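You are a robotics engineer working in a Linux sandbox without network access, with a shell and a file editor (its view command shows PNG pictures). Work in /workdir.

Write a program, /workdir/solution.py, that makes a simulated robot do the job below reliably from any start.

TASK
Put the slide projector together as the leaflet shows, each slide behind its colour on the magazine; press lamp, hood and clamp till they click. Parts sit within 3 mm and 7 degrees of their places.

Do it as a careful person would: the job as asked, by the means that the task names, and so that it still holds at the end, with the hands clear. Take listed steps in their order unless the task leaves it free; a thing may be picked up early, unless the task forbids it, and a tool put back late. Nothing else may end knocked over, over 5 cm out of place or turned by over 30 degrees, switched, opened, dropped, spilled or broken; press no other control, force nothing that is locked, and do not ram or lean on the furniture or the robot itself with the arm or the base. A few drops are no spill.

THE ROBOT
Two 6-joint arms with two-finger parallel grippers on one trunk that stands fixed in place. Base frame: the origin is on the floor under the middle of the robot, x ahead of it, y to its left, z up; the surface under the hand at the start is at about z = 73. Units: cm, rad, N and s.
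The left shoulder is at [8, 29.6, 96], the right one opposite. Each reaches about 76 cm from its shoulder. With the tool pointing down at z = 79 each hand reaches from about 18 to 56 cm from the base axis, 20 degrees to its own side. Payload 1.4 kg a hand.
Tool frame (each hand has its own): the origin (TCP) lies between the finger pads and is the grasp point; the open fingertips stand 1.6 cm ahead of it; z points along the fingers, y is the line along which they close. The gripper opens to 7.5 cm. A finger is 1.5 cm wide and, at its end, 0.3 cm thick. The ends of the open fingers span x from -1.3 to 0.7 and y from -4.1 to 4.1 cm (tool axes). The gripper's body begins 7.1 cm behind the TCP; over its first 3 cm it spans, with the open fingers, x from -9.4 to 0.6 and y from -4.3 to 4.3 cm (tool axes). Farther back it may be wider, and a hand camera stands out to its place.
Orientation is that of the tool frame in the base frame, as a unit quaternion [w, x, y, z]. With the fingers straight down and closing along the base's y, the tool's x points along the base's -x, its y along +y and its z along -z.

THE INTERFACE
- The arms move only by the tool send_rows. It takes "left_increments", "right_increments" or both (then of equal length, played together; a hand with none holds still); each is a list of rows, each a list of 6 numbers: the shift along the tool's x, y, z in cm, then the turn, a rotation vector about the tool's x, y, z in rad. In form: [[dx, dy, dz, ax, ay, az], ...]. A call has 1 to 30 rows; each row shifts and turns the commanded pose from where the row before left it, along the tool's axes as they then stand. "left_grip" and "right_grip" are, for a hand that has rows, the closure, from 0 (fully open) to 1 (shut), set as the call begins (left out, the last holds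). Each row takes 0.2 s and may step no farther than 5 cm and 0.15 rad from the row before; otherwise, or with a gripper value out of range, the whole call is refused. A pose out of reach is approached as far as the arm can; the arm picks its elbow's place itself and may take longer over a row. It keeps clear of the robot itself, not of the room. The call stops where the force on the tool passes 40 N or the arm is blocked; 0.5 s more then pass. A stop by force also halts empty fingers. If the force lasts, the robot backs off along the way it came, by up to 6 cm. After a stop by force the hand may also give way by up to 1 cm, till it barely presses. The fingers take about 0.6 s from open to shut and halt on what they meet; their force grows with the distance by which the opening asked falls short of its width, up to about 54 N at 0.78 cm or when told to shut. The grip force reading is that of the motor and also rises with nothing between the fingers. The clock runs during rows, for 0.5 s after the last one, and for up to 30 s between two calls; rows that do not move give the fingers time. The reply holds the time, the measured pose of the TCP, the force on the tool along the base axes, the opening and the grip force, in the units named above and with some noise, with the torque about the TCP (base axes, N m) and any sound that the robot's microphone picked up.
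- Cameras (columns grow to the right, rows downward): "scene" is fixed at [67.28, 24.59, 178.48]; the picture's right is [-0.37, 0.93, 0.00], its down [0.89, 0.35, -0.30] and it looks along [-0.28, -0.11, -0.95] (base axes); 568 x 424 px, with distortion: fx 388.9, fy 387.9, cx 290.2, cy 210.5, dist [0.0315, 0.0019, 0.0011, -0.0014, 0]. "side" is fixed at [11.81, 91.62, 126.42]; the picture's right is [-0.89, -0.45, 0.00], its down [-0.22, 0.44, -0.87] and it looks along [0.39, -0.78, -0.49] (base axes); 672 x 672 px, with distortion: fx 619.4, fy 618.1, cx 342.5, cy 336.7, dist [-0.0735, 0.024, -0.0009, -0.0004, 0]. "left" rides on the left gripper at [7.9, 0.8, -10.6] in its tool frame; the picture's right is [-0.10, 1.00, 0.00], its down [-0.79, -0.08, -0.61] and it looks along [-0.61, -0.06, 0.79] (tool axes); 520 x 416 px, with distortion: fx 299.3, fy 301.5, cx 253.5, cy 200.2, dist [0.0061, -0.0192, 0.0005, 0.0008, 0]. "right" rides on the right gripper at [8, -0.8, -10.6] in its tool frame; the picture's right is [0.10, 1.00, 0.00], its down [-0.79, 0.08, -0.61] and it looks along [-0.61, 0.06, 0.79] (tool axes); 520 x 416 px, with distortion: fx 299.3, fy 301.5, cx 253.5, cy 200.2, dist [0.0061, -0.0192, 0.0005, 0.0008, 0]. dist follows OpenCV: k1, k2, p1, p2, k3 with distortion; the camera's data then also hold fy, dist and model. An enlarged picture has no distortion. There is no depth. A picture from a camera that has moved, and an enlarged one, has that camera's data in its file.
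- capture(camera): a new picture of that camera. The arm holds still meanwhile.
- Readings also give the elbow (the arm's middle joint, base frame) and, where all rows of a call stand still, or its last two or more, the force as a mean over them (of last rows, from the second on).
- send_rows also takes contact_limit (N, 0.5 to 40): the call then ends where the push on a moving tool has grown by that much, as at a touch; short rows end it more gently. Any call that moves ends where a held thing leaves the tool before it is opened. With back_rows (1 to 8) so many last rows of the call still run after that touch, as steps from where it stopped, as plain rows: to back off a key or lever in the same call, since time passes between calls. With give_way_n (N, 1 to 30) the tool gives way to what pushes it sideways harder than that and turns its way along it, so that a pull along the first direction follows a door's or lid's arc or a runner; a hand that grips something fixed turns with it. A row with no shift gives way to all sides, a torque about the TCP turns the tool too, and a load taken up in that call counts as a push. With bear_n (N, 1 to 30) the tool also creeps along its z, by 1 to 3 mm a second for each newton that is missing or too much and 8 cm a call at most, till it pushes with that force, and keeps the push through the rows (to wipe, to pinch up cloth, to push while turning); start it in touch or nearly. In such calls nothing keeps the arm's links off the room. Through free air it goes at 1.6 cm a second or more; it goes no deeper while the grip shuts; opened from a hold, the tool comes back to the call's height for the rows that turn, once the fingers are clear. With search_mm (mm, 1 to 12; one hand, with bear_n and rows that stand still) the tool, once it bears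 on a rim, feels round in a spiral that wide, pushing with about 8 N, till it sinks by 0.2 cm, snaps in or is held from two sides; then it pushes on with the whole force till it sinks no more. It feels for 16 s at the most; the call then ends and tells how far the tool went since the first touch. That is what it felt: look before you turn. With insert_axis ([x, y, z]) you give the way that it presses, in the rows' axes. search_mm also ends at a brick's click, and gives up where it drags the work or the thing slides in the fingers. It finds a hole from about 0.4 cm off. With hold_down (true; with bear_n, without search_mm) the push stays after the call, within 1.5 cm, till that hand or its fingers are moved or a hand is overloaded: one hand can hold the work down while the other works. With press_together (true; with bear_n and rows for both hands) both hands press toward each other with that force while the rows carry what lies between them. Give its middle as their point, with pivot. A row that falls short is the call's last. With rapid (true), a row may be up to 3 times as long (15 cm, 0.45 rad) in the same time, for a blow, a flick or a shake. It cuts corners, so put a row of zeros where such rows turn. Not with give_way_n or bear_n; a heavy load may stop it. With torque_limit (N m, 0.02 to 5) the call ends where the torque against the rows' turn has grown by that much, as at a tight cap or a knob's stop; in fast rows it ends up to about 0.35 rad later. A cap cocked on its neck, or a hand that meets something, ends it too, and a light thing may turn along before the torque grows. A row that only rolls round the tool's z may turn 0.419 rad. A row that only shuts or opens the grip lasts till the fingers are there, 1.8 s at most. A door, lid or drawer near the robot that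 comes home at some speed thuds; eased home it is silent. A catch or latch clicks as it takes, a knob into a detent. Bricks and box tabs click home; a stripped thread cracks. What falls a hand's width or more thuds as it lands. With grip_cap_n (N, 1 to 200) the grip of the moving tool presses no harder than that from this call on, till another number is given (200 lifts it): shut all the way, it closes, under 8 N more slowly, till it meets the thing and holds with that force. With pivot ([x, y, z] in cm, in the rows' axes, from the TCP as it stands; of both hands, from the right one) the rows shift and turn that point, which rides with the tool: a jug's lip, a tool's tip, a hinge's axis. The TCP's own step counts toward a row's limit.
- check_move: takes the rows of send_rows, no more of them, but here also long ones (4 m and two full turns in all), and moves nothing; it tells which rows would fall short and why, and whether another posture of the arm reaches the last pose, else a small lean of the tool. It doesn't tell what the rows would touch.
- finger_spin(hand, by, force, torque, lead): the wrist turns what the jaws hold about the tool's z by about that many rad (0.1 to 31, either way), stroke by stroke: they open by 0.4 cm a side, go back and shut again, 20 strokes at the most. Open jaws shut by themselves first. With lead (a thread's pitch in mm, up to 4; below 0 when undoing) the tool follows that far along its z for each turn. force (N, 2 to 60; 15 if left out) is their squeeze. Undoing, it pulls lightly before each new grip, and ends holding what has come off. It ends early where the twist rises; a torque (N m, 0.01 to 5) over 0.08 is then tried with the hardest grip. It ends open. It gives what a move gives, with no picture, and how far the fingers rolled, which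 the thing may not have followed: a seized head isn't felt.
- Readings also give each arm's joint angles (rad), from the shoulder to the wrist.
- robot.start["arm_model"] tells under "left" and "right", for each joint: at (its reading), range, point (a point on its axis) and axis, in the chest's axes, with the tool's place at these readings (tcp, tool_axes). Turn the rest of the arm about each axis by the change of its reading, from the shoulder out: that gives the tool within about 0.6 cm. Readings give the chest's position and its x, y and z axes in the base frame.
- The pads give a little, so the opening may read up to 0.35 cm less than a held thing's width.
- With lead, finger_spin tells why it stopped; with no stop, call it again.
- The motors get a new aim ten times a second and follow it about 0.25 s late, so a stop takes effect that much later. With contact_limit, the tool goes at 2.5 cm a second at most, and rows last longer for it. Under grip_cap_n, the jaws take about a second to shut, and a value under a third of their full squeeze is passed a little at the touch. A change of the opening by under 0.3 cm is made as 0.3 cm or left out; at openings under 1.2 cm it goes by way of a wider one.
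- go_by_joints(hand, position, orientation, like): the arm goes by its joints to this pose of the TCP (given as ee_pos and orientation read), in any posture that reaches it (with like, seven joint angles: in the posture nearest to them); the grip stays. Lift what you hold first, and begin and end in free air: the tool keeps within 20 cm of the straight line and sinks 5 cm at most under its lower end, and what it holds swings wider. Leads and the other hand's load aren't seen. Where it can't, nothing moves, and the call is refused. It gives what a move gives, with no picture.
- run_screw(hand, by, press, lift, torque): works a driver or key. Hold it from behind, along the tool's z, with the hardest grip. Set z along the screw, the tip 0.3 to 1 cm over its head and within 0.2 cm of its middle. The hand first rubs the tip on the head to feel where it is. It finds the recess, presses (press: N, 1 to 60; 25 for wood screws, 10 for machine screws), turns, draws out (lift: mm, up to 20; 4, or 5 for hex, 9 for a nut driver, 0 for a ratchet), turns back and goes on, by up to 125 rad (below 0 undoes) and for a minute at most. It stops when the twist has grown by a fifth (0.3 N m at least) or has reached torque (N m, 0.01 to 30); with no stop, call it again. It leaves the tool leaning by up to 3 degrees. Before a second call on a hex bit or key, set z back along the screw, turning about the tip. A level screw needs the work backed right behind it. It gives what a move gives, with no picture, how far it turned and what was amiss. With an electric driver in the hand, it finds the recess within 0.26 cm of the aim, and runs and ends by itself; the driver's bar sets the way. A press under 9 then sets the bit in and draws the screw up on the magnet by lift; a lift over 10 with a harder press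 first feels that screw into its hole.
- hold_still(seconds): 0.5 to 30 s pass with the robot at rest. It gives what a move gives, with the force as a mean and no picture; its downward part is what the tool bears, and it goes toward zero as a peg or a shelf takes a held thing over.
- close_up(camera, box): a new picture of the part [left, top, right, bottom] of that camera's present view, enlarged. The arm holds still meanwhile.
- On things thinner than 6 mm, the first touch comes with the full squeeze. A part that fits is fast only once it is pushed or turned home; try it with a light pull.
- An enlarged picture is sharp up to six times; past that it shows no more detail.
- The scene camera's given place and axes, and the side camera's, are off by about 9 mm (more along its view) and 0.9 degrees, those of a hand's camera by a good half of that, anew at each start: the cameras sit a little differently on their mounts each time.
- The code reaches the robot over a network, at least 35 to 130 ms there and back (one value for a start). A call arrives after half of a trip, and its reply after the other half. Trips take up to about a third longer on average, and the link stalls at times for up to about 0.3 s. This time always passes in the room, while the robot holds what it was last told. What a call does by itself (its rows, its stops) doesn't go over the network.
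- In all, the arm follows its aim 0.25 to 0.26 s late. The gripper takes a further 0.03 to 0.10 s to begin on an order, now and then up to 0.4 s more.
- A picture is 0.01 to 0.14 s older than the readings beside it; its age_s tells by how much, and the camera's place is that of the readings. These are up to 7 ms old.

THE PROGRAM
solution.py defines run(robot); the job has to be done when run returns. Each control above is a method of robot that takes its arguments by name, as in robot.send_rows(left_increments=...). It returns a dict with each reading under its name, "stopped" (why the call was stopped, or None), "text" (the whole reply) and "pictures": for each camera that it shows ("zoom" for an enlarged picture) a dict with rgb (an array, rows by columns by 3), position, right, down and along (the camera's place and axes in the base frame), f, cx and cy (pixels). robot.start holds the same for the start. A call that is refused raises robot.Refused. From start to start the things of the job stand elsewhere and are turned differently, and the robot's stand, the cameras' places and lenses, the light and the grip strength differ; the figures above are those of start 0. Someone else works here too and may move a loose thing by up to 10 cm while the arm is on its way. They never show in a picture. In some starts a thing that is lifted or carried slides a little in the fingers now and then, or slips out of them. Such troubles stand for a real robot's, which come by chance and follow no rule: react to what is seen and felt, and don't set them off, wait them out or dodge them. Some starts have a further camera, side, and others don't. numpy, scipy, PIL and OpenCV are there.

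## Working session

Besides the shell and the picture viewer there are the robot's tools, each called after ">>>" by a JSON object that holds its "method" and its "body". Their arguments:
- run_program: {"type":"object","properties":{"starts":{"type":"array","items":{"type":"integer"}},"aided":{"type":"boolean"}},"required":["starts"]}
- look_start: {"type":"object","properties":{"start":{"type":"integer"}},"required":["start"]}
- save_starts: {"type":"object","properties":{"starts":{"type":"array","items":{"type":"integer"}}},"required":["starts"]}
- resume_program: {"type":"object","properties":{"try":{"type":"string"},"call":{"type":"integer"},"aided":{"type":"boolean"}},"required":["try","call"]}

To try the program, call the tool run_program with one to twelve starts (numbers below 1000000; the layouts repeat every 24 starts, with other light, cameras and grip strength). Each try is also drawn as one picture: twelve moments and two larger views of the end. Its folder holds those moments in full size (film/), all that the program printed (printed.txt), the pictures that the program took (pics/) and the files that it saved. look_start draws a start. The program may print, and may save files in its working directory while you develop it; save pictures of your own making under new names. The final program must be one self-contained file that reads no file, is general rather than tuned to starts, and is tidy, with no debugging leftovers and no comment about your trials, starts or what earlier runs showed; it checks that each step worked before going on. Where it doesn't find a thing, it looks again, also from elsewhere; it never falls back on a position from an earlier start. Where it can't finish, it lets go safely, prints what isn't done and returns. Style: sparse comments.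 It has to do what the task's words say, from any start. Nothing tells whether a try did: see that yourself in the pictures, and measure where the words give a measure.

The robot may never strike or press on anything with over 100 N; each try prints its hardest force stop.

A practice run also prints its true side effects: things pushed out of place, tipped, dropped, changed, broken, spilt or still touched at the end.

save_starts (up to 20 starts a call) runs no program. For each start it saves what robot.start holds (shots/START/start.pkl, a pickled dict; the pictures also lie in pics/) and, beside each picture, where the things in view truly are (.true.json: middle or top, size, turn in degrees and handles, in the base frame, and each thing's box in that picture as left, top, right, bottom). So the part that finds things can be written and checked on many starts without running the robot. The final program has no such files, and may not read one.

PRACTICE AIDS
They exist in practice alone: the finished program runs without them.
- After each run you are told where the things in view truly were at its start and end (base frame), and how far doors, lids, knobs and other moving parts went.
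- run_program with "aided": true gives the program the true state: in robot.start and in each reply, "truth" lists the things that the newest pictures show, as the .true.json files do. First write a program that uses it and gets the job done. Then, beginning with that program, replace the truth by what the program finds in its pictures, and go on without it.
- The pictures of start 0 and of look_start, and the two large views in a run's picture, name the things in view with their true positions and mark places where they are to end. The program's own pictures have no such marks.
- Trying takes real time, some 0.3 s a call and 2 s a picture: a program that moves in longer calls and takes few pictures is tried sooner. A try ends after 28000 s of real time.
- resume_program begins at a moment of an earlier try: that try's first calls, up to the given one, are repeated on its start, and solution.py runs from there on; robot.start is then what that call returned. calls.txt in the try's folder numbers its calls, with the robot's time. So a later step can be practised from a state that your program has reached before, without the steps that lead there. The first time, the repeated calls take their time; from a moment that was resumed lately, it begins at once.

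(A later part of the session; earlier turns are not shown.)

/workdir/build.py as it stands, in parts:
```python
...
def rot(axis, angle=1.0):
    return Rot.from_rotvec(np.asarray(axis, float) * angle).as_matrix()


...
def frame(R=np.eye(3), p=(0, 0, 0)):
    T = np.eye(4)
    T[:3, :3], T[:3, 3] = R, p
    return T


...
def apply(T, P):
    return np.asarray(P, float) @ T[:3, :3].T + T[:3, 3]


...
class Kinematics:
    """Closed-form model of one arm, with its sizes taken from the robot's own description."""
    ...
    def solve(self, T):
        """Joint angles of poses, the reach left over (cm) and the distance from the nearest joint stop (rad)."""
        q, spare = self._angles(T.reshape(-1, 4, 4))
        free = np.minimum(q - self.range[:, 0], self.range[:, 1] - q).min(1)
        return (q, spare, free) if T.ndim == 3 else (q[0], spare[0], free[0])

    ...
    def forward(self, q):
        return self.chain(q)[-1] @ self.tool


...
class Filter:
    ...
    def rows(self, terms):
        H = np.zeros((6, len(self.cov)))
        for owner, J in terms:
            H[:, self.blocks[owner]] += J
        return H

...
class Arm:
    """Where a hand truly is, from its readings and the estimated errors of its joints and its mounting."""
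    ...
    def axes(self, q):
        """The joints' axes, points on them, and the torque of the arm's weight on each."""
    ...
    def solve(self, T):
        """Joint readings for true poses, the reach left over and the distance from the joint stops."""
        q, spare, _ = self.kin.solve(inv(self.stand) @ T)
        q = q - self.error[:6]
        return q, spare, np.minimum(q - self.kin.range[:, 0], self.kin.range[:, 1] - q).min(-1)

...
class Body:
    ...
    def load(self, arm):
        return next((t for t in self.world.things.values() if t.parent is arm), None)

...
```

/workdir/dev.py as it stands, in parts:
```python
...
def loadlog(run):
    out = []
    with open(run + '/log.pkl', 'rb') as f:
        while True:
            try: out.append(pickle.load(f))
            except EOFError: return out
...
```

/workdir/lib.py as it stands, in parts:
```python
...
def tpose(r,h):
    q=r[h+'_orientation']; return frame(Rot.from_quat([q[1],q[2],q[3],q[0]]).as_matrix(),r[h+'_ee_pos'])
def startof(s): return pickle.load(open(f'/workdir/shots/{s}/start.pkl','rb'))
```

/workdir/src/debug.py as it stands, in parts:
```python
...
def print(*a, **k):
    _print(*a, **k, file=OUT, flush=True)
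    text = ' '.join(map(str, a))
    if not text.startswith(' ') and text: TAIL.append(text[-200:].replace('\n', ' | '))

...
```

>>> {"method": "run_program", "body": {"starts": [8,15,3]}}

```text
start 8: the program ran to its end; ended at 424 s after 294 calls; force stops 0; side effects: none; picture: runs/015_start8/film.png
truly, at the start (base frame, cm): slide projector middle [47.2, -3.9, 77.8], turned -93.0 degrees; lamp mirror middle [34.1, 33.7, 76.3], turned -89.0 degrees; condenser middle [33.1, 28.8, 76.3], turned 153.0 degrees; heat filter middle [34.3, 18.7, 76.3], turned -89.0 degrees; condenser middle [42.8, 26.6, 76.3], turned -166.0 degrees; projection lens middle [63.3, -22.3, 75.2], turned -88.0 degrees; slide magazine middle [45.0, -32.3, 75.1], turned -88.0 degrees; green slide middle [35.0, -32.3, 76.3], turned -88.0 degrees; red slide middle [34.7, -23.3, 76.3], turned -88.0 degrees; white slide middle [35.3, -41.3, 76.3], turned -88.0 degrees; blue slide middle [35.1, -35.3, 76.3], turned -88.0 degrees; yellow slide middle [34.9, -29.3, 76.3], turned -88.0 degrees; purple slide middle [35.2, -38.3, 76.3], turned -88.0 degrees; orange slide middle [34.8, -26.3, 76.3], turned -88.0 degrees; projector lamp middle [36.3, 13.7, 74.4], turned 19.0 degrees; lamp hood middle [58.2, 27.0, 78.1], turned 156.0 degrees
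truly, at the end (base frame, cm): slide projector middle [50.4, 0.4, 77.8], turned -92.0 degrees; lamp mirror middle [34.1, 33.7, 76.3], turned -89.0 degrees; condenser middle [33.1, 28.8, 76.3], turned 153.0 degrees; heat filter middle [34.3, 18.7, 76.3], turned -89.0 degrees; condenser middle [42.8, 26.6, 76.3], turned -166.0 degrees; projection lens middle [63.3, -22.3, 75.2], turned -88.0 degrees; slide magazine middle [45.0, -32.3, 75.1], turned -88.0 degrees; green slide middle [35.0, -32.3, 76.3], turned -88.0 degrees; red slide middle [34.7, -23.3, 76.3], turned -88.0 degrees; white slide middle [35.3, -41.3, 76.3], turned -88.0 degrees; blue slide middle [35.1, -35.3, 76.3], turned -88.0 degrees; yellow slide middle [34.9, -29.3, 76.3], turned -88.0 degrees; purple slide middle [35.2, -38.3, 76.3], turned -88.0 degrees; orange slide middle [34.8, -26.3, 76.3], turned -88.0 degrees; projector lamp middle [36.3, 13.7, 74.4], turned 19.0 degrees; lamp hood middle [58.2, 27.0, 78.1], turned 156.0 degrees
clock: 5.1
left_ee_pos: [51.74, 6.61, 88.05]
left_orientation: [0.207, 0.174, 0.96, -0.066]
left_wrist_force: [-2.6, 1.4, -1.1]
left_moment: [-0.05, 0.04, -0.01]
left_opening: 7.52
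left_grasp_force: 0.0
left_joint angles: [0.459, 0.759, 0.0, 1.192, 0.754, 1.557, 0.103]
left_elbow: [24.12, 21.09, 115.19]
right_ee_pos: [13.14, -55.86, 101.98]
right_orientation: [0.0, 0.609, 0.793, -0.001]
right_wrist_force: [-0.2, 0.6, 0.2]
right_moment: [0.01, 0.01, -0.01]
right_opening: 7.52
right_grasp_force: 0.1
right_joint angles: [-1.3, 0.162, 0.0, 1.492, 1.485, 1.573, 0.009]
right_elbow: [7.71, -35.99, 122.1]
chest position: [0.0, -0.01, 96.0]
chest axes: [[1.0, -0.0002, 0.0], [0.0002, 1.0, 0.0], [0.0, 0.0, 1.0]] [-0.26 -0.39  0.05]
clock: 109.3
left_ee_pos: [38.06, 20.03, 87.92]
left_orientation: [-0.001, -0.259, 0.966, 0.001]
left_wrist_force: [1.3, -0.3, 0.4]
left_moment: [0.0, -0.03, -0.03]
left_opening: 7.52
left_grasp_force: 0.1
left_joint angles: [0.213, 0.424, 0.0, 1.714, 1.005, 1.571, 0.737]
left_elbow: [18.6, 27.33, 120.1]
right_ee_pos: [13.16, -55.85, 101.98]
right_orientation: [0.0, 0.609, 0.793, -0.001]
right_wrist_force: [0.5, 0.5, 0.4]
right_moment: [-0.02, 0.01, -0.01]
right_opening: 7.52
right_grasp_force: 0.0
right_joint angles: [-1.3, 0.161, 0.0, 1.492, 1.485, 1.573, 0.009]
right_elbow: [7.71, -35.99, 122.1]
chest position: [0.0, 0.0, 96.0]
chest axes: [[1.0, 0.0, 0.0], [0.0, 1.0, 0.0], [0.0, 0.0, 1.0]] [ 0.06  0.03 -0.08]
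 [-0.07  0.25  0.22]
 [ 0.12 -0.03 -0.12]

start 15: the program ran to its end; ended at 439 s after 294 calls; force stops 0; side effects: none; picture: runs/015_start15/film.png
truly, at the start (base frame, cm): slide projector middle [44.5, 6.0, 77.8], turned -90.0 degrees; lamp mirror middle [34.0, 40.2, 76.3], turned -88.0 degrees; condenser middle [47.5, 34.8, 76.3], turned -9.0 degrees; heat filter middle [34.6, 25.2, 76.3], turned -88.0 degrees; condenser middle [42.4, 39.4, 76.3], turned -147.0 degrees; projection lens middle [53.5, -11.8, 75.7], turned -37.0 degrees; slide magazine middle [44.0, -23.3, 75.1], turned -90.0 degrees; green slide middle [34.0, -23.0, 76.3], turned -90.0 degrees; red slide middle [34.0, -14.0, 76.3], turned -90.0 degrees; white slide middle [34.0, -32.0, 76.3], turned -90.0 degrees; blue slide middle [34.0, -26.0, 76.3], turned -90.0 degrees; yellow slide middle [34.0, -20.0, 76.3], turned -90.0 degrees; purple slide middle [34.0, -29.0, 76.3], turned -90.0 degrees; orange slide middle [34.0, -17.0, 76.3], turned -90.0 degrees; projector lamp middle [40.8, 25.7, 74.9], turned 81.0 degrees; lamp hood middle [62.2, 36.2, 77.9], turned 41.0 degrees
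truly, at the end (base frame, cm): slide projector middle [44.5, 6.0, 77.8], turned -90.0 degrees; lamp mirror middle [34.0, 40.2, 76.3], turned -88.0 degrees; condenser middle [47.5, 34.8, 76.3], turned -9.0 degrees; heat filter middle [34.6, 25.2, 76.3], turned -88.0 degrees; condenser middle [42.4, 39.4, 76.3], turned -147.0 degrees; projection lens middle [53.5, -11.8, 75.7], turned -37.0 degrees; slide magazine middle [44.0, -23.3, 75.1], turned -90.0 degrees; green slide middle [34.0, -23.0, 76.3], turned -90.0 degrees; red slide middle [34.0, -14.0, 76.3], turned -90.0 degrees; white slide middle [34.0, -32.0, 76.3], turned -90.0 degrees; blue slide middle [34.0, -26.0, 76.3], turned -90.0 degrees; yellow slide middle [34.0, -20.0, 76.3], turned -90.0 degrees; purple slide middle [34.0, -29.0, 76.3], turned -90.0 degrees; orange slide middle [34.0, -17.0, 76.3], turned -90.0 degrees; projector lamp middle [40.8, 25.7, 74.9], turned 81.0 degrees; lamp hood middle [62.2, 36.2, 77.9], turned 41.0 degrees
clock: 5.4
left_ee_pos: [51.84, 6.99, 87.65]
left_orientation: [0.201, 0.167, 0.963, -0.065]
left_wrist_force: [-1.5, 0.9, 0.0]
left_moment: [0.03, 0.05, 0.04]
left_opening: 7.5
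left_grasp_force: 0.1
left_joint angles: [0.45, 0.771, 0.0, 1.182, 0.763, 1.555, 0.11]
left_elbow: [24.39, 21.1, 114.89]
right_ee_pos: [12.94, -55.94, 101.98]
right_orientation: [-0.001, 0.608, 0.794, 0.0]
right_wrist_force: [0.0, 0.4, 0.1]
right_moment: [-0.01, -0.03, -0.02]
right_opening: 7.5
right_grasp_force: 0.0
right_joint angles: [-1.307, 0.168, 0.0, 1.485, 1.491, 1.573, 0.0]
right_elbow: [7.69, -36.21, 121.99]
chest position: [-0.0, 0.01, 96.0]
chest axes: [[1.0, 0.0, 0.0], [0.0, 1.0, 0.0], [0.0, 0.0, 1.0]] [-0.16 -0.01 -0.35]
clock: 112.6
left_ee_pos: [38.13, 20.05, 87.97]
left_orientation: [-0.001, -0.259, 0.966, 0.002]
left_wrist_force: [0.9, -0.5, -0.6]
left_moment: [0.01, 0.0, -0.02]
left_opening: 7.5
left_grasp_force: 0.0
left_joint angles: [0.213, 0.428, 0.0, 1.707, 1.011, 1.573, 0.737]
left_elbow: [18.7, 27.29, 120.01]
right_ee_pos: [12.95, -55.94, 101.99]
right_orientation: [-0.001, 0.608, 0.794, 0.0]
right_wrist_force: [-0.6, 0.9, 0.7]
right_moment: [0.01, -0.03, -0.01]
right_opening: 7.5
right_grasp_force: 0.1
right_joint angles: [-1.307, 0.168, 0.0, 1.485, 1.491, 1.573, 0.0]
right_elbow: [7.69, -36.21, 121.99]
chest position: [-0.0, 0.01, 96.0]
chest axes: [[1.0, 0.0001, 0.0], [-0.0001, 1.0, 0.0], [0.0, 0.0, 1.0]] [ 0.13  0.05 -0.03]
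 [-0.08  0.35  0.29]
 [-0.1  -0.1  -0.13]

start 3: the program ran to its end; ended at 435 s after 294 calls; force stops 0; side effects: none; picture: runs/015_start3/film.png
truly, at the start (base frame, cm): slide projector middle [49.5, 11.0, 77.8], turned -90.0 degrees; lamp mirror middle [37.1, 47.4, 76.3], turned -87.0 degrees; condenser middle [42.5, 48.4, 76.3], turned 23.0 degrees; heat filter middle [37.9, 32.4, 76.3], turned -87.0 degrees; condenser middle [39.0, 39.0, 76.3], turned -171.0 degrees; projection lens middle [59.1, -5.0, 75.2], turned -179.0 degrees; slide magazine middle [49.2, -18.1, 75.1], turned -88.0 degrees; green slide middle [39.2, -18.1, 76.3], turned -88.0 degrees; red slide middle [38.9, -9.1, 76.3], turned -88.0 degrees; white slide middle [39.5, -27.1, 76.3], turned -88.0 degrees; blue slide middle [39.3, -21.1, 76.3], turned -88.0 degrees; yellow slide middle [39.1, -15.1, 76.3], turned -88.0 degrees; purple slide middle [39.4, -24.1, 76.3], turned -88.0 degrees; orange slide middle [39.0, -12.1, 76.3], turned -88.0 degrees; projector lamp middle [47.3, 30.3, 74.9], turned 3.0 degrees; lamp hood middle [58.8, 42.2, 78.1], turned 81.0 degrees
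truly, at the end (base frame, cm): slide projector middle [49.5, 11.0, 77.8], turned -90.0 degrees; lamp mirror middle [37.1, 47.4, 76.3], turned -87.0 degrees; condenser middle [42.5, 48.4, 76.3], turned 23.0 degrees; heat filter middle [37.9, 32.4, 76.3], turned -87.0 degrees; condenser middle [39.0, 39.0, 76.3], turned -171.0 degrees; projection lens middle [59.1, -5.0, 75.2], turned -179.0 degrees; slide magazine middle [49.2, -18.1, 75.1], turned -88.0 degrees; green slide middle [39.2, -18.1, 76.3], turned -88.0 degrees; red slide middle [38.9, -9.1, 76.3], turned -88.0 degrees; white slide middle [39.5, -27.1, 76.3], turned -88.0 degrees; blue slide middle [39.3, -21.1, 76.3], turned -88.0 degrees; yellow slide middle [39.1, -15.1, 76.3], turned -88.0 degrees; purple slide middle [39.4, -24.1, 76.3], turned -88.0 degrees; orange slide middle [39.0, -12.1, 76.3], turned -88.0 degrees; projector lamp middle [47.3, 30.3, 74.9], turned 3.0 degrees; lamp hood middle [58.8, 42.2, 78.1], turned 81.0 degrees
clock: 5.7
left_ee_pos: [51.92, 6.61, 88.28]
left_orientation: [0.211, 0.171, 0.96, -0.067]
left_wrist_force: [-1.9, 0.4, -1.1]
left_moment: [-0.06, 0.01, -0.02]
left_opening: 7.51
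left_grasp_force: 0.0
left_joint angles: [0.457, 0.756, 0.0, 1.19, 0.749, 1.559, 0.106]
left_elbow: [24.01, 21.11, 115.19]
right_ee_pos: [13.02, -55.85, 102.01]
right_orientation: [0.0, 0.608, 0.794, 0.001]
right_wrist_force: [0.1, -0.5, 0.2]
right_moment: [-0.04, 0.04, -0.01]
right_opening: 7.51
right_grasp_force: 0.0
right_joint angles: [-1.307, 0.164, 0.0, 1.489, 1.491, 1.569, 0.0]
right_elbow: [7.6, -36.08, 122.03]
chest position: [-0.01, 0.0, 96.01]
chest axes: [[1.0, -0.0002, 0.0], [0.0002, 1.0, 0.0], [0.0, 0.0, 1.0]] [-0.08 -0.39  0.28]
clock: 112.3
left_ee_pos: [38.07, 20.06, 87.96]
left_orientation: [-0.003, -0.26, 0.966, 0.003]
left_wrist_force: [2.6, -0.4, 0.1]
left_moment: [0.03, -0.02, -0.01]
left_opening: 7.51
left_grasp_force: 0.0
left_joint angles: [0.213, 0.428, 0.0, 1.707, 1.014, 1.573, 0.74]
left_elbow: [18.7, 27.3, 119.99]
right_ee_pos: [13.05, -55.83, 102.02]
right_orientation: [0.0, 0.607, 0.794, 0.001]
right_wrist_force: [1.0, 0.8, 0.3]
right_moment: [-0.03, 0.01, 0.01]
right_opening: 7.51
right_grasp_force: 0.1
right_joint angles: [-1.306, 0.164, 0.0, 1.489, 1.491, 1.569, 0.0]
right_elbow: [7.7, -36.11, 122.0]
chest position: [-0.01, 0.01, 96.01]
chest axes: [[1.0, 0.0001, 0.0], [-0.0001, 1.0, 0.0], [0.0, 0.0, 1.0]] [ 0.07  0.06 -0.04]
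 [-0.08  0.22  0.26]
 [-0.11  0.01 -0.11]
```

```bash
cd /workdir && cat > t12.py <<'EOF'
from dev import *
for run in sys.argv[1:]:
    out=pickle.load(open(run+'/out.pkl','rb'))
    print(run)
    n=len(out)//4
    for blk in range(4):
        o=out[blk*n:(blk+1)*n]; line=f' {o[0][0][0]}{blk%2} '
        for tag in ('A','C','B','D0','D1','E'):
            e=np.array([apply(M,[0,0,4])-apply(T,[0,0,4]) for h,t,qc,m,tg,M,T in o if t==tag])
            line+=f'| {tag} xy {np.sqrt((e[:,:2]**2).sum(1).mean()):.2f} max {np.linalg.norm(e[:,:2],axis=1).max():.2f} z {np.sqrt((e[:,2]**2).mean()):.2f} '
        print(line)
        for tag in ('A','C','B'):
            e=np.array([m-tg for h,t,qc,m,tg,M,T in o if t==tag])*1000
            print('      ',tag,'mean',e.mean(0).round(1),'sd',e.std(0).round(1))
EOF
python t12.py runs/015_start8 runs/015_start15 runs/015_start3; ls runs/015_start8/film; cat runs/015_start8/printed.txt | tail -3
```

```text
runs/015_start8
 l0 | A xy 0.12 max 0.19 z 0.33 | C xy 0.09 max 0.16 z 0.13 | B xy 0.25 max 0.40 z 0.27 | D0 xy 0.11 max 0.19 z 0.29 | D1 xy 0.08 max 0.12 z 0.39 | E xy 0.07 max 0.12 z 0.08 
       A mean [ 0.6 -0.3 -4.5  4.8  0.7  1.3] sd [1.9 4.7 4.3 3.  4.  2.5]
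       C mean [1.  0.9 0.1 0.2 1.1 1.5] sd [1.1 1.7 3.8 2.7 2.3 2.1]
       B mean [ 0.4 -2.8 13.4 -8.1  1.3  1.3] sd [3.  2.9 5.  5.3 2.6 3.1]
 l1 | A xy 0.10 max 0.19 z 0.15 | C xy 0.06 max 0.12 z 0.13 | B xy 0.26 max 0.36 z 0.29 | D0 xy 0.09 max 0.15 z 0.40 | D1 xy 0.10 max 0.20 z 0.44 | E xy 0.12 max 0.18 z 0.15 
       A mean [ 0.4 -2.3 -0.8  0.3  1.1  1.2] sd [2.1 4.9 3.8 3.3 1.7 2.7]
       C mean [ 0.5  0.8  3.1 -3.7  1.   0.6] sd [1.1 2.3 4.3 4.  1.9 2.1]
       B mean [ 0.7  0.4 12.1 -7.2 -0.2  1.1] sd [1.1 2.8 4.5 3.7 1.1 1.7]
 r0 | A xy 0.17 max 0.24 z 0.26 | C xy 0.11 max 0.25 z 0.08 | B xy 0.22 max 0.28 z 0.27 | D0 xy 0.11 max 0.15 z 0.25 | D1 xy 0.15 max 0.23 z 0.35 | E xy 0.09 max 0.15 z 0.15 
       A mean [ 0.4  1.9 -2.8  3.8  0.9  1. ] sd [ 1.5  5.3 10.8  6.9  2.   3. ]
       C mean [-0.4 -0.6  2.2 -1.2  0.9  1.2] sd [1.2 2.9 6.8 4.1 2.  1.6]
       B mean [ 0.1  0.2  7.2 -2.8 -0.8  1.2] sd [2.2 2.6 9.  5.4 1.6 1.7]
 r1 | A xy 0.12 max 0.20 z 0.10 | C xy 0.10 max 0.17 z 0.09 | B xy 0.19 max 0.27 z 0.23 | D0 xy 0.11 max 0.22 z 0.34 | D1 xy 0.11 max 0.20 z 0.38 | E xy 0.10 max 0.15 z 0.17 
       A mean [ 0.6 -1.  -1.1 -0.4  0.1 -0.8] sd [1.8 2.2 3.8 2.7 1.7 1.8]
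       C mean [ 0.8  4.8 -3.9  0.1  0.3 -0.1] sd [1.3 1.7 1.9 1.5 2.1 1.9]
       B mean [ 1.1  2.   6.6 -3.9 -0.2 -1.3] sd [1.8 2.3 1.5 2.1 2.1 3.1]
runs/015_start15
 l0 | A xy 0.16 max 0.25 z 0.29 | C xy 0.09 max 0.14 z 0.17 | B xy 0.16 max 0.24 z 0.19 | D0 xy 0.13 max 0.28 z 0.18 | D1 xy 0.14 max 0.29 z 0.25 | E xy 0.10 max 0.20 z 0.13 
       A mean [ 1.2  2.2 -7.2  5.5 -1.1  0.7] sd [1.9 4.3 6.4 5.3 2.3 2.5]
       C mean [ 0.6  2.5  0.3 -0.8 -0.6  0.5] sd [1.7 1.5 4.1 3.1 2.9 1.6]
       B mean [-0.1 -1.2  8.6 -4.2 -1.4  0.4] sd [1.5 3.4 6.  5.3 1.8 2.1]
 l1 | A xy 0.12 max 0.18 z 0.18 | C xy 0.08 max 0.10 z 0.08 | B xy 0.20 max 0.26 z 0.21 | D0 xy 0.10 max 0.19 z 0.31 | D1 xy 0.09 max 0.16 z 0.31 | E xy 0.11 max 0.16 z 0.14 
       A mean [ 1.7 -1.1 -3.9  3.9  1.7  0.5] sd [2.  3.2 3.3 2.9 1.9 3.1]
       C mean [ 2.4  1.7 -0.3 -1.5  2.   1.5] sd [1.7 1.3 1.4 2.3 1.6 2. ]
       B mean [ 1.6  1.3  7.  -3.4  1.7  1.3] sd [1.6 1.9 2.5 2.2 1.5 1.3]
 r0 | A xy 0.15 max 0.26 z 0.25 | C xy 0.11 max 0.16 z 0.11 | B xy 0.20 max 0.29 z 0.30 | D0 xy 0.12 max 0.19 z 0.30 | D1 xy 0.13 max 0.28 z 0.34 | E xy 0.14 max 0.24 z 0.13 
       A mean [ 0.7  1.3  0.3  0.4 -0.5  0.9] sd [1.8 4.1 5.8 4.3 2.1 3. ]
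       C mean [ 1.2 -1.2  4.6 -2.8  0.2  1.8] sd [0.9 2.5 3.5 3.  1.6 2. ]
       B mean [ 0.7 -0.2  8.4 -5.5 -0.1  2. ] sd [2.3 2.5 6.  3.6 3.1 2.1]
 r1 | A xy 0.12 max 0.21 z 0.14 | C xy 0.08 max 0.14 z 0.10 | B xy 0.16 max 0.26 z 0.24 | D0 xy 0.12 max 0.20 z 0.33 | D1 xy 0.14 max 0.24 z 0.35 | E xy 0.09 max 0.14 z 0.17 
       A mean [ 1.5 -2.8 -0.7  0.4  1.   1.5] sd [2.1 1.1 3.9 3.3 1.9 4. ]
       C mean [ 1.2  2.8 -1.1 -0.8  1.8  1.3] sd [0.6 2.1 3.7 2.7 1.5 2.2]
       B mean [ 0.2  2.9  5.8 -4.7  0.2  0.9] sd [2.3 2.  3.2 3.5 1.2 2.8]
runs/015_start3
 l0 | A xy 0.14 max 0.22 z 0.32 | C xy 0.09 max 0.19 z 0.18 | B xy 0.18 max 0.26 z 0.26 | D0 xy 0.08 max 0.15 z 0.29 | D1 xy 0.19 max 0.27 z 0.46 | E xy 0.10 max 0.14 z 0.18 
       A mean [ 0.3  1.  -3.9  4.7  0.7  0.3] sd [1.9 5.2 8.  6.5 1.6 2. ]
       C mean [ 0.1  2.7 -0.1 -0.   0.5  0.6] sd [1.4 3.  3.9 3.3 1.8 1.4]
       B mean [ 0.5  0.2  7.7 -3.6  1.9  1.6] sd [2.  3.3 5.2 5.3 2.  1.6]
 l1 | A xy 0.13 max 0.23 z 0.16 | C xy 0.11 max 0.20 z 0.12 | B xy 0.20 max 0.30 z 0.24 | D0 xy 0.16 max 0.25 z 0.35 | D1 xy 0.10 max 0.14 z 0.42 | E xy 0.08 max 0.12 z 0.17 
       A mean [ 1.1 -1.7 -1.6  0.5  1.7  1.6] sd [2.5 4.4 4.  3.9 1.4 3.6]
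       C mean [ 0.9  1.1  0.9 -2.6  0.9  0.9] sd [1.9 2.4 2.2 1.7 1.1 2.8]
       B mean [ 0.9  1.4  8.2 -5.6  0.2  0.3] sd [1.4 3.4 2.9 2.7 2.3 2.5]
 r0 | A xy 0.16 max 0.19 z 0.21 | C xy 0.08 max 0.13 z 0.18 | B xy 0.22 max 0.32 z 0.33 | D0 xy 0.11 max 0.17 z 0.30 | D1 xy 0.11 max 0.17 z 0.42 | E xy 0.11 max 0.20 z 0.16 
       A mean [ 1.1  3.5 -1.6  2.6  1.6  2.4] sd [2.5 2.3 5.1 2.6 3.1 3.5]
       C mean [ 0.7  0.9  2.7 -2.5  1.8  1.7] sd [0.9 2.4 4.2 2.6 1.9 2.1]
       B mean [ 0.1  1.8  6.6 -3.5 -0.3  1.2] sd [1.5 1.5 5.8 4.5 2.8 2.2]
 r1 | A xy 0.19 max 0.25 z 0.17 | C xy 0.07 max 0.13 z 0.14 | B xy 0.19 max 0.30 z 0.24 | D0 xy 0.09 max 0.13 z 0.32 | D1 xy 0.07 max 0.11 z 0.39 | E xy 0.09 max 0.15 z 0.13 
       A mean [ 0.6 -0.8 -5.4  2.3  0.6  0.7] sd [2.2 3.2 3.9 2.5 2.1 3.6]
       C mean [-0.4  4.4 -1.2 -1.   0.5 -0.1] sd [1.6 2.1 2.8 2.3 1.5 2.1]
       B mean [-0.1  4.8  3.3 -1.5 -0.9  0.6] sd [2.6 2.6 3.9 2.4 1.6 2.9]
00_0s.png
01_24s.png
02_50s.png
03_75s.png
04_101s.png
05_129s.png
06_152s.png
07_189s.png
08_235s.png
09_290s.png
10_361s.png
11_424s.png
chest axes: [[1.0, 0.0, 0.0], [0.0, 1.0, 0.0], [0.0, 0.0, 1.0]] [ 0.06  0.03 -0.08]
 [-0.07  0.25  0.22]
 [ 0.12 -0.03 -0.12]
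```

View /workdir/runs/015_start8/film.png

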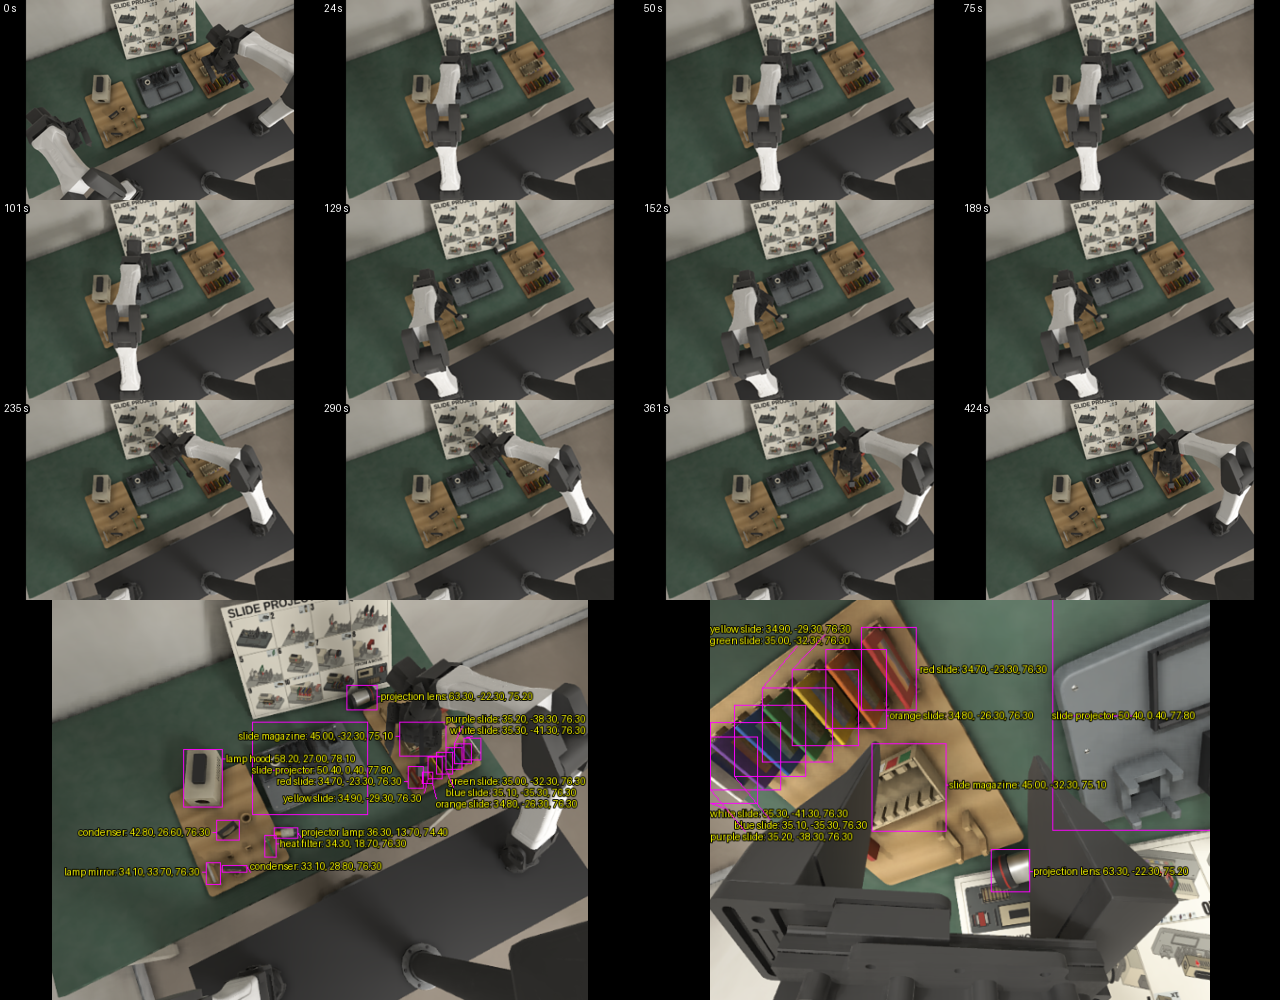

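```bash
cd /workdir && cat > t13.py <<'EOF'
from dev import *
for run in sys.argv[1:]:
    L=loadlog(run); r0=L[0][2]
    for h in ('left','right'):
        K=Kinematics(r0['arm_model'][h],np.array(r0['chest position']))
        R=[r for n,a,r in L if h+'_increments' in a]
        Q=np.array([np.array(r[h+'_joint angles'])[[0,1,3,4,5,6]] for r in R])
        e=np.array([K.forward(q)[:3,3]-r[h+'_ee_pos'] for q,r in zip(Q,R)])
        print(run,h,'resid sd',e.std(0),'mean',e.mean(0))
        for j in range(6):
            steps=np.arange(1.2,2.6,.002)*1e-3
            c=[abs(np.exp(2j*np.pi*Q[:,j]/s).mean()) for s in steps]
            print('   ',j,steps[np.argmax(c)]*1e3,round(max(c),2),end='')
        print()
EOF
python t13.py runs/015_start8 runs/015_start3; python - <<'EOF'
import sys; sys.path.insert(0,'/workdir')
from dev import *
out=pickle.load(open('/workdir/runs/015_start3/out.pkl','rb'))
f=lambda v:' '.join(f'{x:6.1f}' for x in v*1000)
p=out[0]
for o in out[1:37]:
    print(f'{o[1]:3s}','dcmd',f(o[2]-p[2]),'| dmeas',f(o[3]-p[3]),'| lag',f(o[2]-o[3]),(o[5][:3,3]-o[6][:3,3]).round(2)); p=o
EOF
```

```text
runs/015_start8 left resid sd [0.027 0.028 0.032] mean [-0.005 -0.007 -0.004]
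    0 2.3160000000000007 0.59    1 1.7540000000000007 0.55    2 2.3420000000000014 0.54    3 1.7460000000000004 0.56    4 2.3080000000000007 0.63    5 1.7700000000000005 0.58
runs/015_start8 right resid sd [0.027 0.027 0.032] mean [ 0.001  0.002 -0.   ]
    0 2.3640000000000008 0.51    1 1.7540000000000007 0.59    2 2.3420000000000014 0.63    3 2.3420000000000014 0.52    4 2.3080000000000007 0.63    5 2.3060000000000014 0.59
runs/015_start3 left resid sd [0.025 0.03  0.03 ] mean [-0.005  0.011  0.01 ]
    0 2.3640000000000008 0.56    1 1.7460000000000004 0.54    2 2.3420000000000014 0.57    3 2.3420000000000014 0.55    4 2.3160000000000007 0.62    5 1.7460000000000004 0.56
runs/015_start3 right resid sd [0.026 0.028 0.029] mean [-0.006  0.004  0.012]
    0 1.7860000000000005 0.55    1 2.3420000000000014 0.63    2 2.3420000000000014 0.55    3 1.7460000000000004 0.53    4 2.3080000000000007 0.69    5 2.298000000000001 0.53
A   dcmd   -3.3  -18.9   75.5  -56.6   -1.4   -3.0 | dmeas   -0.4   -8.1   72.9  -52.6   -1.4    0.2 | lag   -4.3   -7.6    0.8   -1.7   -3.1   -2.8 [-0.16 -0.14 -0.36]
up  dcmd   -3.3    9.0  -70.4   61.5   -1.4   -3.0 | dmeas   -3.8   -1.0  -60.9   51.6   -0.9   -3.9 | lag   -3.8    2.4   -8.7    8.2   -3.6   -1.9 [-0.09 -0.13 -0.11]
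B   dcmd   -5.2   23.5   54.5  -68.0   -3.2   -4.0 | dmeas   -3.2   15.5   48.7  -61.6    0.9    0.9 | lag   -5.7   10.3   -2.9    1.8   -7.8   -6.8 [-0.14  0.   -0.09]
D0  dcmd    5.7  -10.3    2.9  -10.4   11.7    6.8 | dmeas   -0.2   -0.9    4.1  -11.7    0.1   -0.5 | lag    0.2    0.9   -4.1    3.1    3.9    0.5 [ 0.02 -0.06 -0.1 ]
D1  dcmd   -0.2   -0.9    4.1    3.7   -1.1   -0.5 | dmeas    0.5    2.9   -7.4   15.5    1.0   -1.5 | lag   -0.5   -2.9    7.4   -8.7    1.8    1.5 [-0.15  0.02 -0.11]
E   dcmd    0.5   20.9   -7.4    8.7   -1.8   -1.5 | dmeas   -0.7    6.6    6.1   -4.2   -0.4   -0.3 | lag    0.7   11.4   -6.1    4.2    0.4    0.3 [-0.02  0.03  0.1 ]
up  dcmd    7.7  -12.7  -93.9   85.2   -2.0    6.9 | dmeas    3.4   -0.2  -91.7   89.9   -4.7    2.1 | lag    5.0   -1.1   -8.3   -0.5    3.2    5.1 [-0.12  0.3  -0.32]
C   dcmd   -6.7  -24.6  110.7  -86.1   -2.8   -6.0 | dmeas   -0.3  -18.7   96.9  -81.5    3.2    1.0 | lag   -1.4   -7.0    5.5   -5.0   -2.9   -2.0 [-0.05 -0.03 -0.21]
up  dcmd    4.9   -0.1  -51.4   51.4    2.1    4.5 | dmeas    2.6   -1.1  -43.3   48.2   -0.4    0.7 | lag    0.9   -6.0   -2.6   -1.8   -0.4    1.8 [-0.12  0.11 -0.39]
A   dcmd   -2.5    0.7   47.8  -48.5   -1.0   -2.2 | dmeas   -2.1    0.3   29.7  -36.1   -1.1   -1.8 | lag    0.6   -5.6   15.6  -14.2   -0.3    1.4 [0.04 0.01 0.12]
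up  dcmd    0.8    8.8  -87.2   78.5    0.3    0.7 | dmeas    3.1    3.3  -81.8   67.6    0.1    2.8 | lag   -1.7   -0.1   10.1   -3.3   -0.1   -0.6 [ 0.11 -0.16  0.29]
B   dcmd   -9.0   18.6   58.2  -66.7   -4.8   -7.5 | dmeas   -6.8    8.5   71.1  -72.6    0.2   -2.5 | lag   -4.0    9.9   -2.7    2.5   -5.1   -5.7 [-0.1   0.04 -0.1 ]
D0  dcmd    4.0   -9.9    2.7  -10.3    2.1    5.7 | dmeas    2.7    0.6   -2.3   -2.9   -0.6   -1.6 | lag   -2.7   -0.6    2.3   -4.9   -2.4    1.6 [-0.05 -0.14 -0.04]
D1  dcmd    2.7    0.6   -2.3   10.4   11.3   -1.6 | dmeas   -2.6    0.6    7.3   -1.7    6.3    0.4 | lag    2.6   -0.6   -7.3    7.2    2.6   -0.4 [-0.09  0.14 -0.29]
E   dcmd   -2.6   18.6    7.3   -7.2   -2.6    0.4 | dmeas    0.6   10.1    1.0   -5.0   -1.7   -0.8 | lag   -0.6    7.9   -1.0    5.0    1.7    0.8 [ 0.06 -0.1   0.09]
up  dcmd    4.4  -23.6  -52.8   56.4   -6.2    2.5 | dmeas    4.3   -7.6  -46.1   56.9   -1.2    4.5 | lag   -0.4   -8.0   -7.6    4.4   -3.3   -1.2 [-0.13  0.08 -0.61]
C   dcmd   -1.8    4.9   51.2  -56.0   -0.7   -1.6 | dmeas   -4.4   -1.7   47.4  -50.9   -4.6   -3.7 | lag    2.2   -1.5   -3.9   -0.7    0.5    0.9 [-0.08  0.15 -0.2 ]
up  dcmd   -4.2  -22.2  -40.5   62.7   -1.8   -3.8 | dmeas   -2.4  -17.7  -36.8   57.2    0.9   -0.2 | lag    0.4   -5.9   -7.6    4.8   -2.1   -2.7 [-0.1   0.08 -0.5 ]
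A   dcmd    5.7   12.5   57.0  -69.6    2.4    5.2 | dmeas    3.3    2.7   42.2  -54.3   -1.3   -1.1 | lag    2.7    3.8    7.2  -10.5    1.5    3.5 [0.02 0.12 0.34]
up  dcmd    1.8    1.8  -68.6   66.8    0.7    1.6 | dmeas    2.2   -1.2  -52.9   52.1    1.9    3.8 | lag    2.3    6.8   -8.5    4.2    0.4    1.3 [-0.03  0.13  0.09]
B   dcmd    2.3   20.7   40.8  -51.5   -0.2    0.5 | dmeas    2.0   24.7   30.1  -44.4   -0.3    0.3 | lag    2.6    2.8    2.2   -2.9    0.5    1.5 [-0.17  0.04 -0.34]
D0  dcmd   -2.6   -2.8   -2.2   -7.9    3.5   -1.5 | dmeas   -1.8    1.3   -3.0   -6.8   -0.1   -0.0 | lag    1.8   -1.3    3.0   -4.0    4.1    0.0 [ 0.08  0.02 -0.27]
D1  dcmd   -1.8    1.3   -3.0   10.8   -9.7   -0.0 | dmeas    0.5   -1.2    9.4    2.5   -0.4    1.2 | lag   -0.5    1.2   -9.4    4.4   -5.1   -1.2 [-0.21  0.12 -0.52]
E   dcmd    0.5   16.8    9.4   -4.4    5.1    1.2 | dmeas   -0.6    7.5   12.6   -8.0   -1.1    1.9 | lag    0.6   10.5  -12.6    8.0    1.1   -1.9 [-0.12  0.05 -0.12]
up  dcmd   -2.0  -62.9   -8.4   43.2   -0.3   -3.5 | dmeas   -0.9  -45.9  -15.5   45.6    2.9   -6.1 | lag   -0.5   -6.5   -5.6    5.5   -2.1    0.7 [-0.06  0.03 -0.46]
C   dcmd   -0.8   19.6   47.7  -67.3   -0.4   -0.8 | dmeas   -1.5   13.4   41.9  -62.4   -2.9   -1.1 | lag    0.1   -0.3    0.2    0.6    0.4    1.1 [ 0.01 -0.01 -0.01]
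up  dcmd    9.2    1.3  -75.4   74.0    3.9    8.3 | dmeas    5.9   -1.5  -74.7   75.4    1.1    7.7 | lag    3.3    2.4   -0.5   -0.8    3.2    1.7 [0.03 0.11 0.1 ]
A   dcmd   -5.0   20.4   38.1  -58.4   -2.1   -4.5 | dmeas   -1.6   20.1   30.3  -54.1    0.4   -1.7 | lag    0.0    2.6    7.3   -5.1    0.8   -1.1 [ 0.07 -0.07  0.33]
up  dcmd    3.8  -17.9  -33.7   51.6    1.6    3.4 | dmeas    2.0  -10.5  -18.2   43.8    0.6    0.5 | lag    1.7   -4.8   -8.2    2.7    1.8    1.8 [-0.14  0.13 -0.48]
B   dcmd   -6.6   15.3   41.8  -47.1   -0.7   -5.5 | dmeas   -3.8    4.8   37.9  -48.9    0.8   -0.2 | lag   -1.1    5.7   -4.2    4.5    0.3   -3.4 [-0.08  0.15 -0.35]
D0  dcmd    1.1   -5.7    4.2  -13.9   -8.6    3.4 | dmeas   -1.0   -0.2    3.4  -11.9   -8.7   -1.3 | lag    1.0    0.2   -3.4    2.5    0.3    1.3 [ 0.05 -0.01 -0.37]
D1  dcmd   -1.0   -0.2    3.4    4.1   -0.3   -1.3 | dmeas    1.0   -1.1    4.8    5.3    2.1    0.8 | lag   -1.0    1.1   -4.8    1.4   -2.1   -0.8 [-0.18  0.08 -0.5 ]
E   dcmd    1.0   16.9    4.8   -1.4    2.1    0.8 | dmeas   -1.3   14.1    6.4   -3.6   -0.5    1.3 | lag    1.3    3.9   -6.4    3.6    0.5   -1.3 [-0.09  0.09 -0.28]
up  dcmd   -4.1  -46.4  -26.5   50.6    3.5   -6.1 | dmeas   -4.7  -35.0  -26.5   51.8    0.7   -5.1 | lag    1.9   -7.6   -6.3    2.4    3.3   -2.3 [-0.14  0.09 -0.55]
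C   dcmd    5.1   12.5   29.0  -41.5    2.2    4.7 | dmeas    7.6    5.4   19.0  -36.5    5.3    1.8 | lag   -0.5   -0.5    3.6   -2.7    0.2    0.6 [ 0.01 -0.05  0.07]
up  dcmd   -7.1   -4.8  -45.4   50.3   -3.0   -6.4 | dmeas   -4.4   -2.7  -33.8   41.7    1.4   -2.3 | lag   -3.2   -2.6   -8.0    5.9   -4.2   -3.5 [-0.13 -0.07 -0.34]
```

```bash
cd /workdir && cat > t14.py <<'EOF'
from lib import *
L=loadlog(sys.argv[1]); r0=L[0][2]; h='left'
A=Arm(h,startof(8)); K=Kinematics(r0['arm_model'][h],np.array(r0['chest position'])); A.kin=K
C=tpose(r0,h); rows=[]
for i,(n,a,r) in enumerate(L):
    if n!='send_rows' or h+'_increments' not in a: continue
    for row in a[h+'_increments']: C=C@frame(rot(row[3:]),row[:3])
    M=tpose(r,h); q=K.solve(M)[0]; lag=K.solve(C)[0]-q
    ax,pt,_=A.axes(q); J=np.vstack([np.cross(ax,M[:3,3]-pt).T/100,ax.T])
    tau=-J.T@np.concatenate([r[h+'_wrist_force'],r[h+'_moment']])
    rows.append((lag,tau))
    if 58<i<76: print(i,(lag*1000).round(0),tau.round(2),r[h+'_wrist_force'],r[h+'_moment'])
lag,tau=map(np.array,zip(*rows))
for j in range(6):
    p=np.polyfit(lag[:,j],tau[:,j],1); print(j,p,(np.polyval(p,lag[:,j])-tau[:,j]).std())
EOF
python t14.py runs/013_start8; python t14.py runs/014_start8 | tail -6
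```

```text
59 [ 1.  3.  4. -4. -0. -4.] [ 0.09  0.18  0.8   0.81 -0.09  0.16] [3.2, -1.6, -0.4] [0.05, -0.01, -0.01]
60 [-0. -3.  8. -5.  1. -5.] [-0.36  0.71  1.26  1.01  0.06  0.18] [3.3, -2.7, 0.4] [0.01, 0.01, 0.01]
61 [-1. -7.  8. -8.  2. -5.] [-0.03 -0.01 -0.08 -0.09  0.03 -0.01] [-0.3, 0.1, 0.1] [0.0, 0.03, 0.0]
62 [-3. -3. -8.  1.  2. -5.] [ 0.23 -0.34 -0.11  0.07 -0.06  0.03] [0.6, 0.2, -0.8] [0.01, -0.02, -0.02]
63 [-2.  8. -1. -9.  2. -6.] [ 0.19  0.36  0.08 -0.09 -0.09 -0.05] [-0.4, 0.6, 0.8] [-0.02, -0.03, 0.02]
64 [-1.  9. 18. -8.  4. -3.] [-0.14  1.03  0.86  0.39 -0.    0.05] [1.0, -0.9, 1.7] [-0.03, 0.02, 0.01]
65 [-3. 24. 12.  9.  1. -4.] [ 0.04  1.93  1.23  0.29 -0.17  0.05] [0.5, -0.2, 3.7] [0.01, 0.02, 0.0]
66 [-2. 26. 28.  3.  3. -4.] [-0.63  3.48  2.12  0.42 -0.03  0.07] [-0.3, -1.2, 6.8] [-0.03, 0.07, 0.0]
67 [-5. 32. 40.  2. -3. -6.] [-0.52  4.08  2.25  0.25 -0.1   0.05] [-1.2, -0.4, 8.3] [-0.05, 0.09, -0.02]
68 [-8. 45. 36. 13. -9. -5.] [-0.43  4.5   2.55  0.36 -0.21  0.08] [-1.0, -0.3, 9.1] [-0.02, 0.07, -0.03]
69 [-8. 58. 33. 23. -9. -2.] [-0.42  5.08  2.82  0.4  -0.25  0.06] [-1.5, 0.0, 10.3] [-0.06, 0.04, -0.02]
70 [-10.  69.  36.  27. -13.  -2.] [-0.74  5.1   2.88  0.48 -0.12  0.04] [-1.8, -0.6, 10.3] [-0.09, 0.04, 0.01]
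71 [-12.  79.  38.  30. -14.  -2.] [-1.15  7.03  3.75  0.48 -0.18  0.09] [-3.5, -0.4, 14.5] [-0.09, 0.05, -0.04]
72 [-13.  85.  51.  21. -15.  -1.] [-1.51  7.55  3.84  0.33 -0.11  0.08] [-4.7, -0.5, 15.9] [-0.06, 0.12, -0.04]
73 [ -2.  27. -18.   7.  -7.  -2.] [ 0.05 -0.29 -0.62 -0.48 -0.02 -0.06] [-1.7, 1.1, -0.2] [0.02, -0.02, -0.02]
74 [ -0.  13. -12.   2.  -4.   4.] [ 0.35 -0.39 -0.7  -0.6  -0.1  -0.11] [-1.8, 1.8, -0.3] [0.01, -0.02, 0.0]
0 [33.682  0.035] 0.31967599401952107
1 [80.004 -0.101] 0.702362999228243
2 [59.705  0.121] 0.5640830155629024
3 [3.512 0.067] 0.3512953634785266
4 [ 2.943 -0.014] 0.09990179773095847
5 [-0.127  0.003] 0.05562455787172756
0 [13.095  0.045] 0.20709351739262574
1 [-12.839  -0.038] 0.2552676608061677
2 [13.498 -0.043] 0.3720816026617859
3 [-12.423  -0.043] 0.27571299163391016
4 [-3.06  -0.012] 0.08499430464558312
5 [2.23  0.006] 0.030118396296633154
```

```bash
cd /workdir && python - <<'EOF'
from dev import *
for run in ('runs/011_start2','runs/012_start2'):
    L=loadlog(run); print(run,len(L))
    for i,(n,a,r) in enumerate(L):
        if n=='send_rows':
            ex=[l for l in r['text'].split('\n') if not l.startswith(('left_','right_','clock','chest','left joints allow','right joints allow'))]
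            h='left' if 'left_increments' in a else 'right'
            if ex or i>26: print(i,h,len(a[h+'_increments']),np.abs(np.array(a[h+'_increments'])).sum(0).round(2),r[h+'_ee_pos'],r[h+'_joint angles'],r['stopped'],ex)
EOF
tail -5 runs/011_start2/printed.txt | cut -c1-300
```

```text
  File "solution.py", line 1658, in pick
    raise Trouble(f'the fingers met something at the {thing.name}')
<run_path>.Trouble: the fingers met something at the lamp

cpu 18.333616448Traceback (most recent call last):
  File "<stdin>", line 3, in <module>
  File "/workdir/dev.py", line 13, in loadlog
    with open(run + '/log.pkl', 'rb') as f:
         ~~~~^^^^^^^^^^^^^^^^^^^^^^^^
FileNotFoundError: [Errno 2] No such file or directory: 'runs/011_start2/log.pkl'
```

```bash
cd /workdir && ls runs/011_start2; tail -32 runs/011_start2/printed.txt | cut -c1-260; tail -12 runs/011_start2/calls.txt
```

```text
calls.txt
film
film.png
pics
printed.txt
solution.py
views.pkl
    #26 t=67.6 r n=30 [36.4, -3.66, 81.94] F[0.3, 1.7, -0.2] op=3.99/0.0 
    #27 t=69.1 r n=6 [29.86, 3.27, 80.27] F[1.8, 0.8, 0.5] op=3.99/0.1 
    @28 r  *lamp 0.69/148/c0 d=0.29,0.7
  plan lamp R g=136 w=2.2 cost=1.87 tilts 31>60  1.1s
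  pick
    #29 t=71.3 r n=5 [29.82, 3.28, 80.23] F[0.2, 0.5, 0.6] op=3.12/0.1 
    @30 r  *lamp 0.71/131/c1 d=0.03,0.6
    #31 t=72.4 r n=4 [29.82, 3.28, 80.23] F[0.4, 0.4, 0.1] op=3.12/0.0 
    #32 t=73.2 r n=4 [29.82, 3.28, 80.23] F[-0.1, -0.5, 0.9] op=3.12/0.0 
    #33 t=74.0 r n=7 [29.83, 3.34, 80.27] F[-1.1, -1.1, 0.2] op=3.12/0.1 
    #34 t=74.8 r n=6 [29.83, 3.34, 80.27] F[-0.3, -0.7, 0.8] op=3.12/0.1 
    #35 t=75.7 r n=6 [29.84, 3.33, 80.09] F[0.5, -0.3, 0.9] op=3.12/0.0 
    #36 t=76.5 r n=5 [29.83, 3.33, 80.1] F[-0.1, -1.0, 0.1] op=3.12/0.0 
Traceback (most recent call last):
  File "solution.py", line 1871, in run
    Job(LOG).run()
    ~~~~~~~~~~~~^^
  File "solution.py", line 1796, in run
    self.fit_part(name, seat)
    ~~~~~~~~~~~~~^^^^^^^^^^^^
  File "solution.py", line 1836, in wrapper
    out = plain(self, *a, **k)
  File "solution.py", line 1772, in fit_part
    self.pick(thing, move)
    ~~~~~~~~~^^^^^^^^^^^^^
  File "solution.py", line 1836, in wrapper
    out = plain(self, *a, **k)
  File "solution.py", line 1658, in pick
    raise Trouble(f'the fingers met something at the {thing.name}')
<run_path>.Trouble: the fingers met something at the lamp

cpu 18.333616448
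25 59.8 s send_rows
26 67.6 s send_rows
27 69.1 s send_rows
28 69.2 s close_up
29 71.3 s send_rows
30 71.4 s close_up
31 72.4 s send_rows
32 73.2 s send_rows
33 74.0 s send_rows
34 74.8 s send_rows
35 75.7 s send_rows
36 76.5 s send_rows
```

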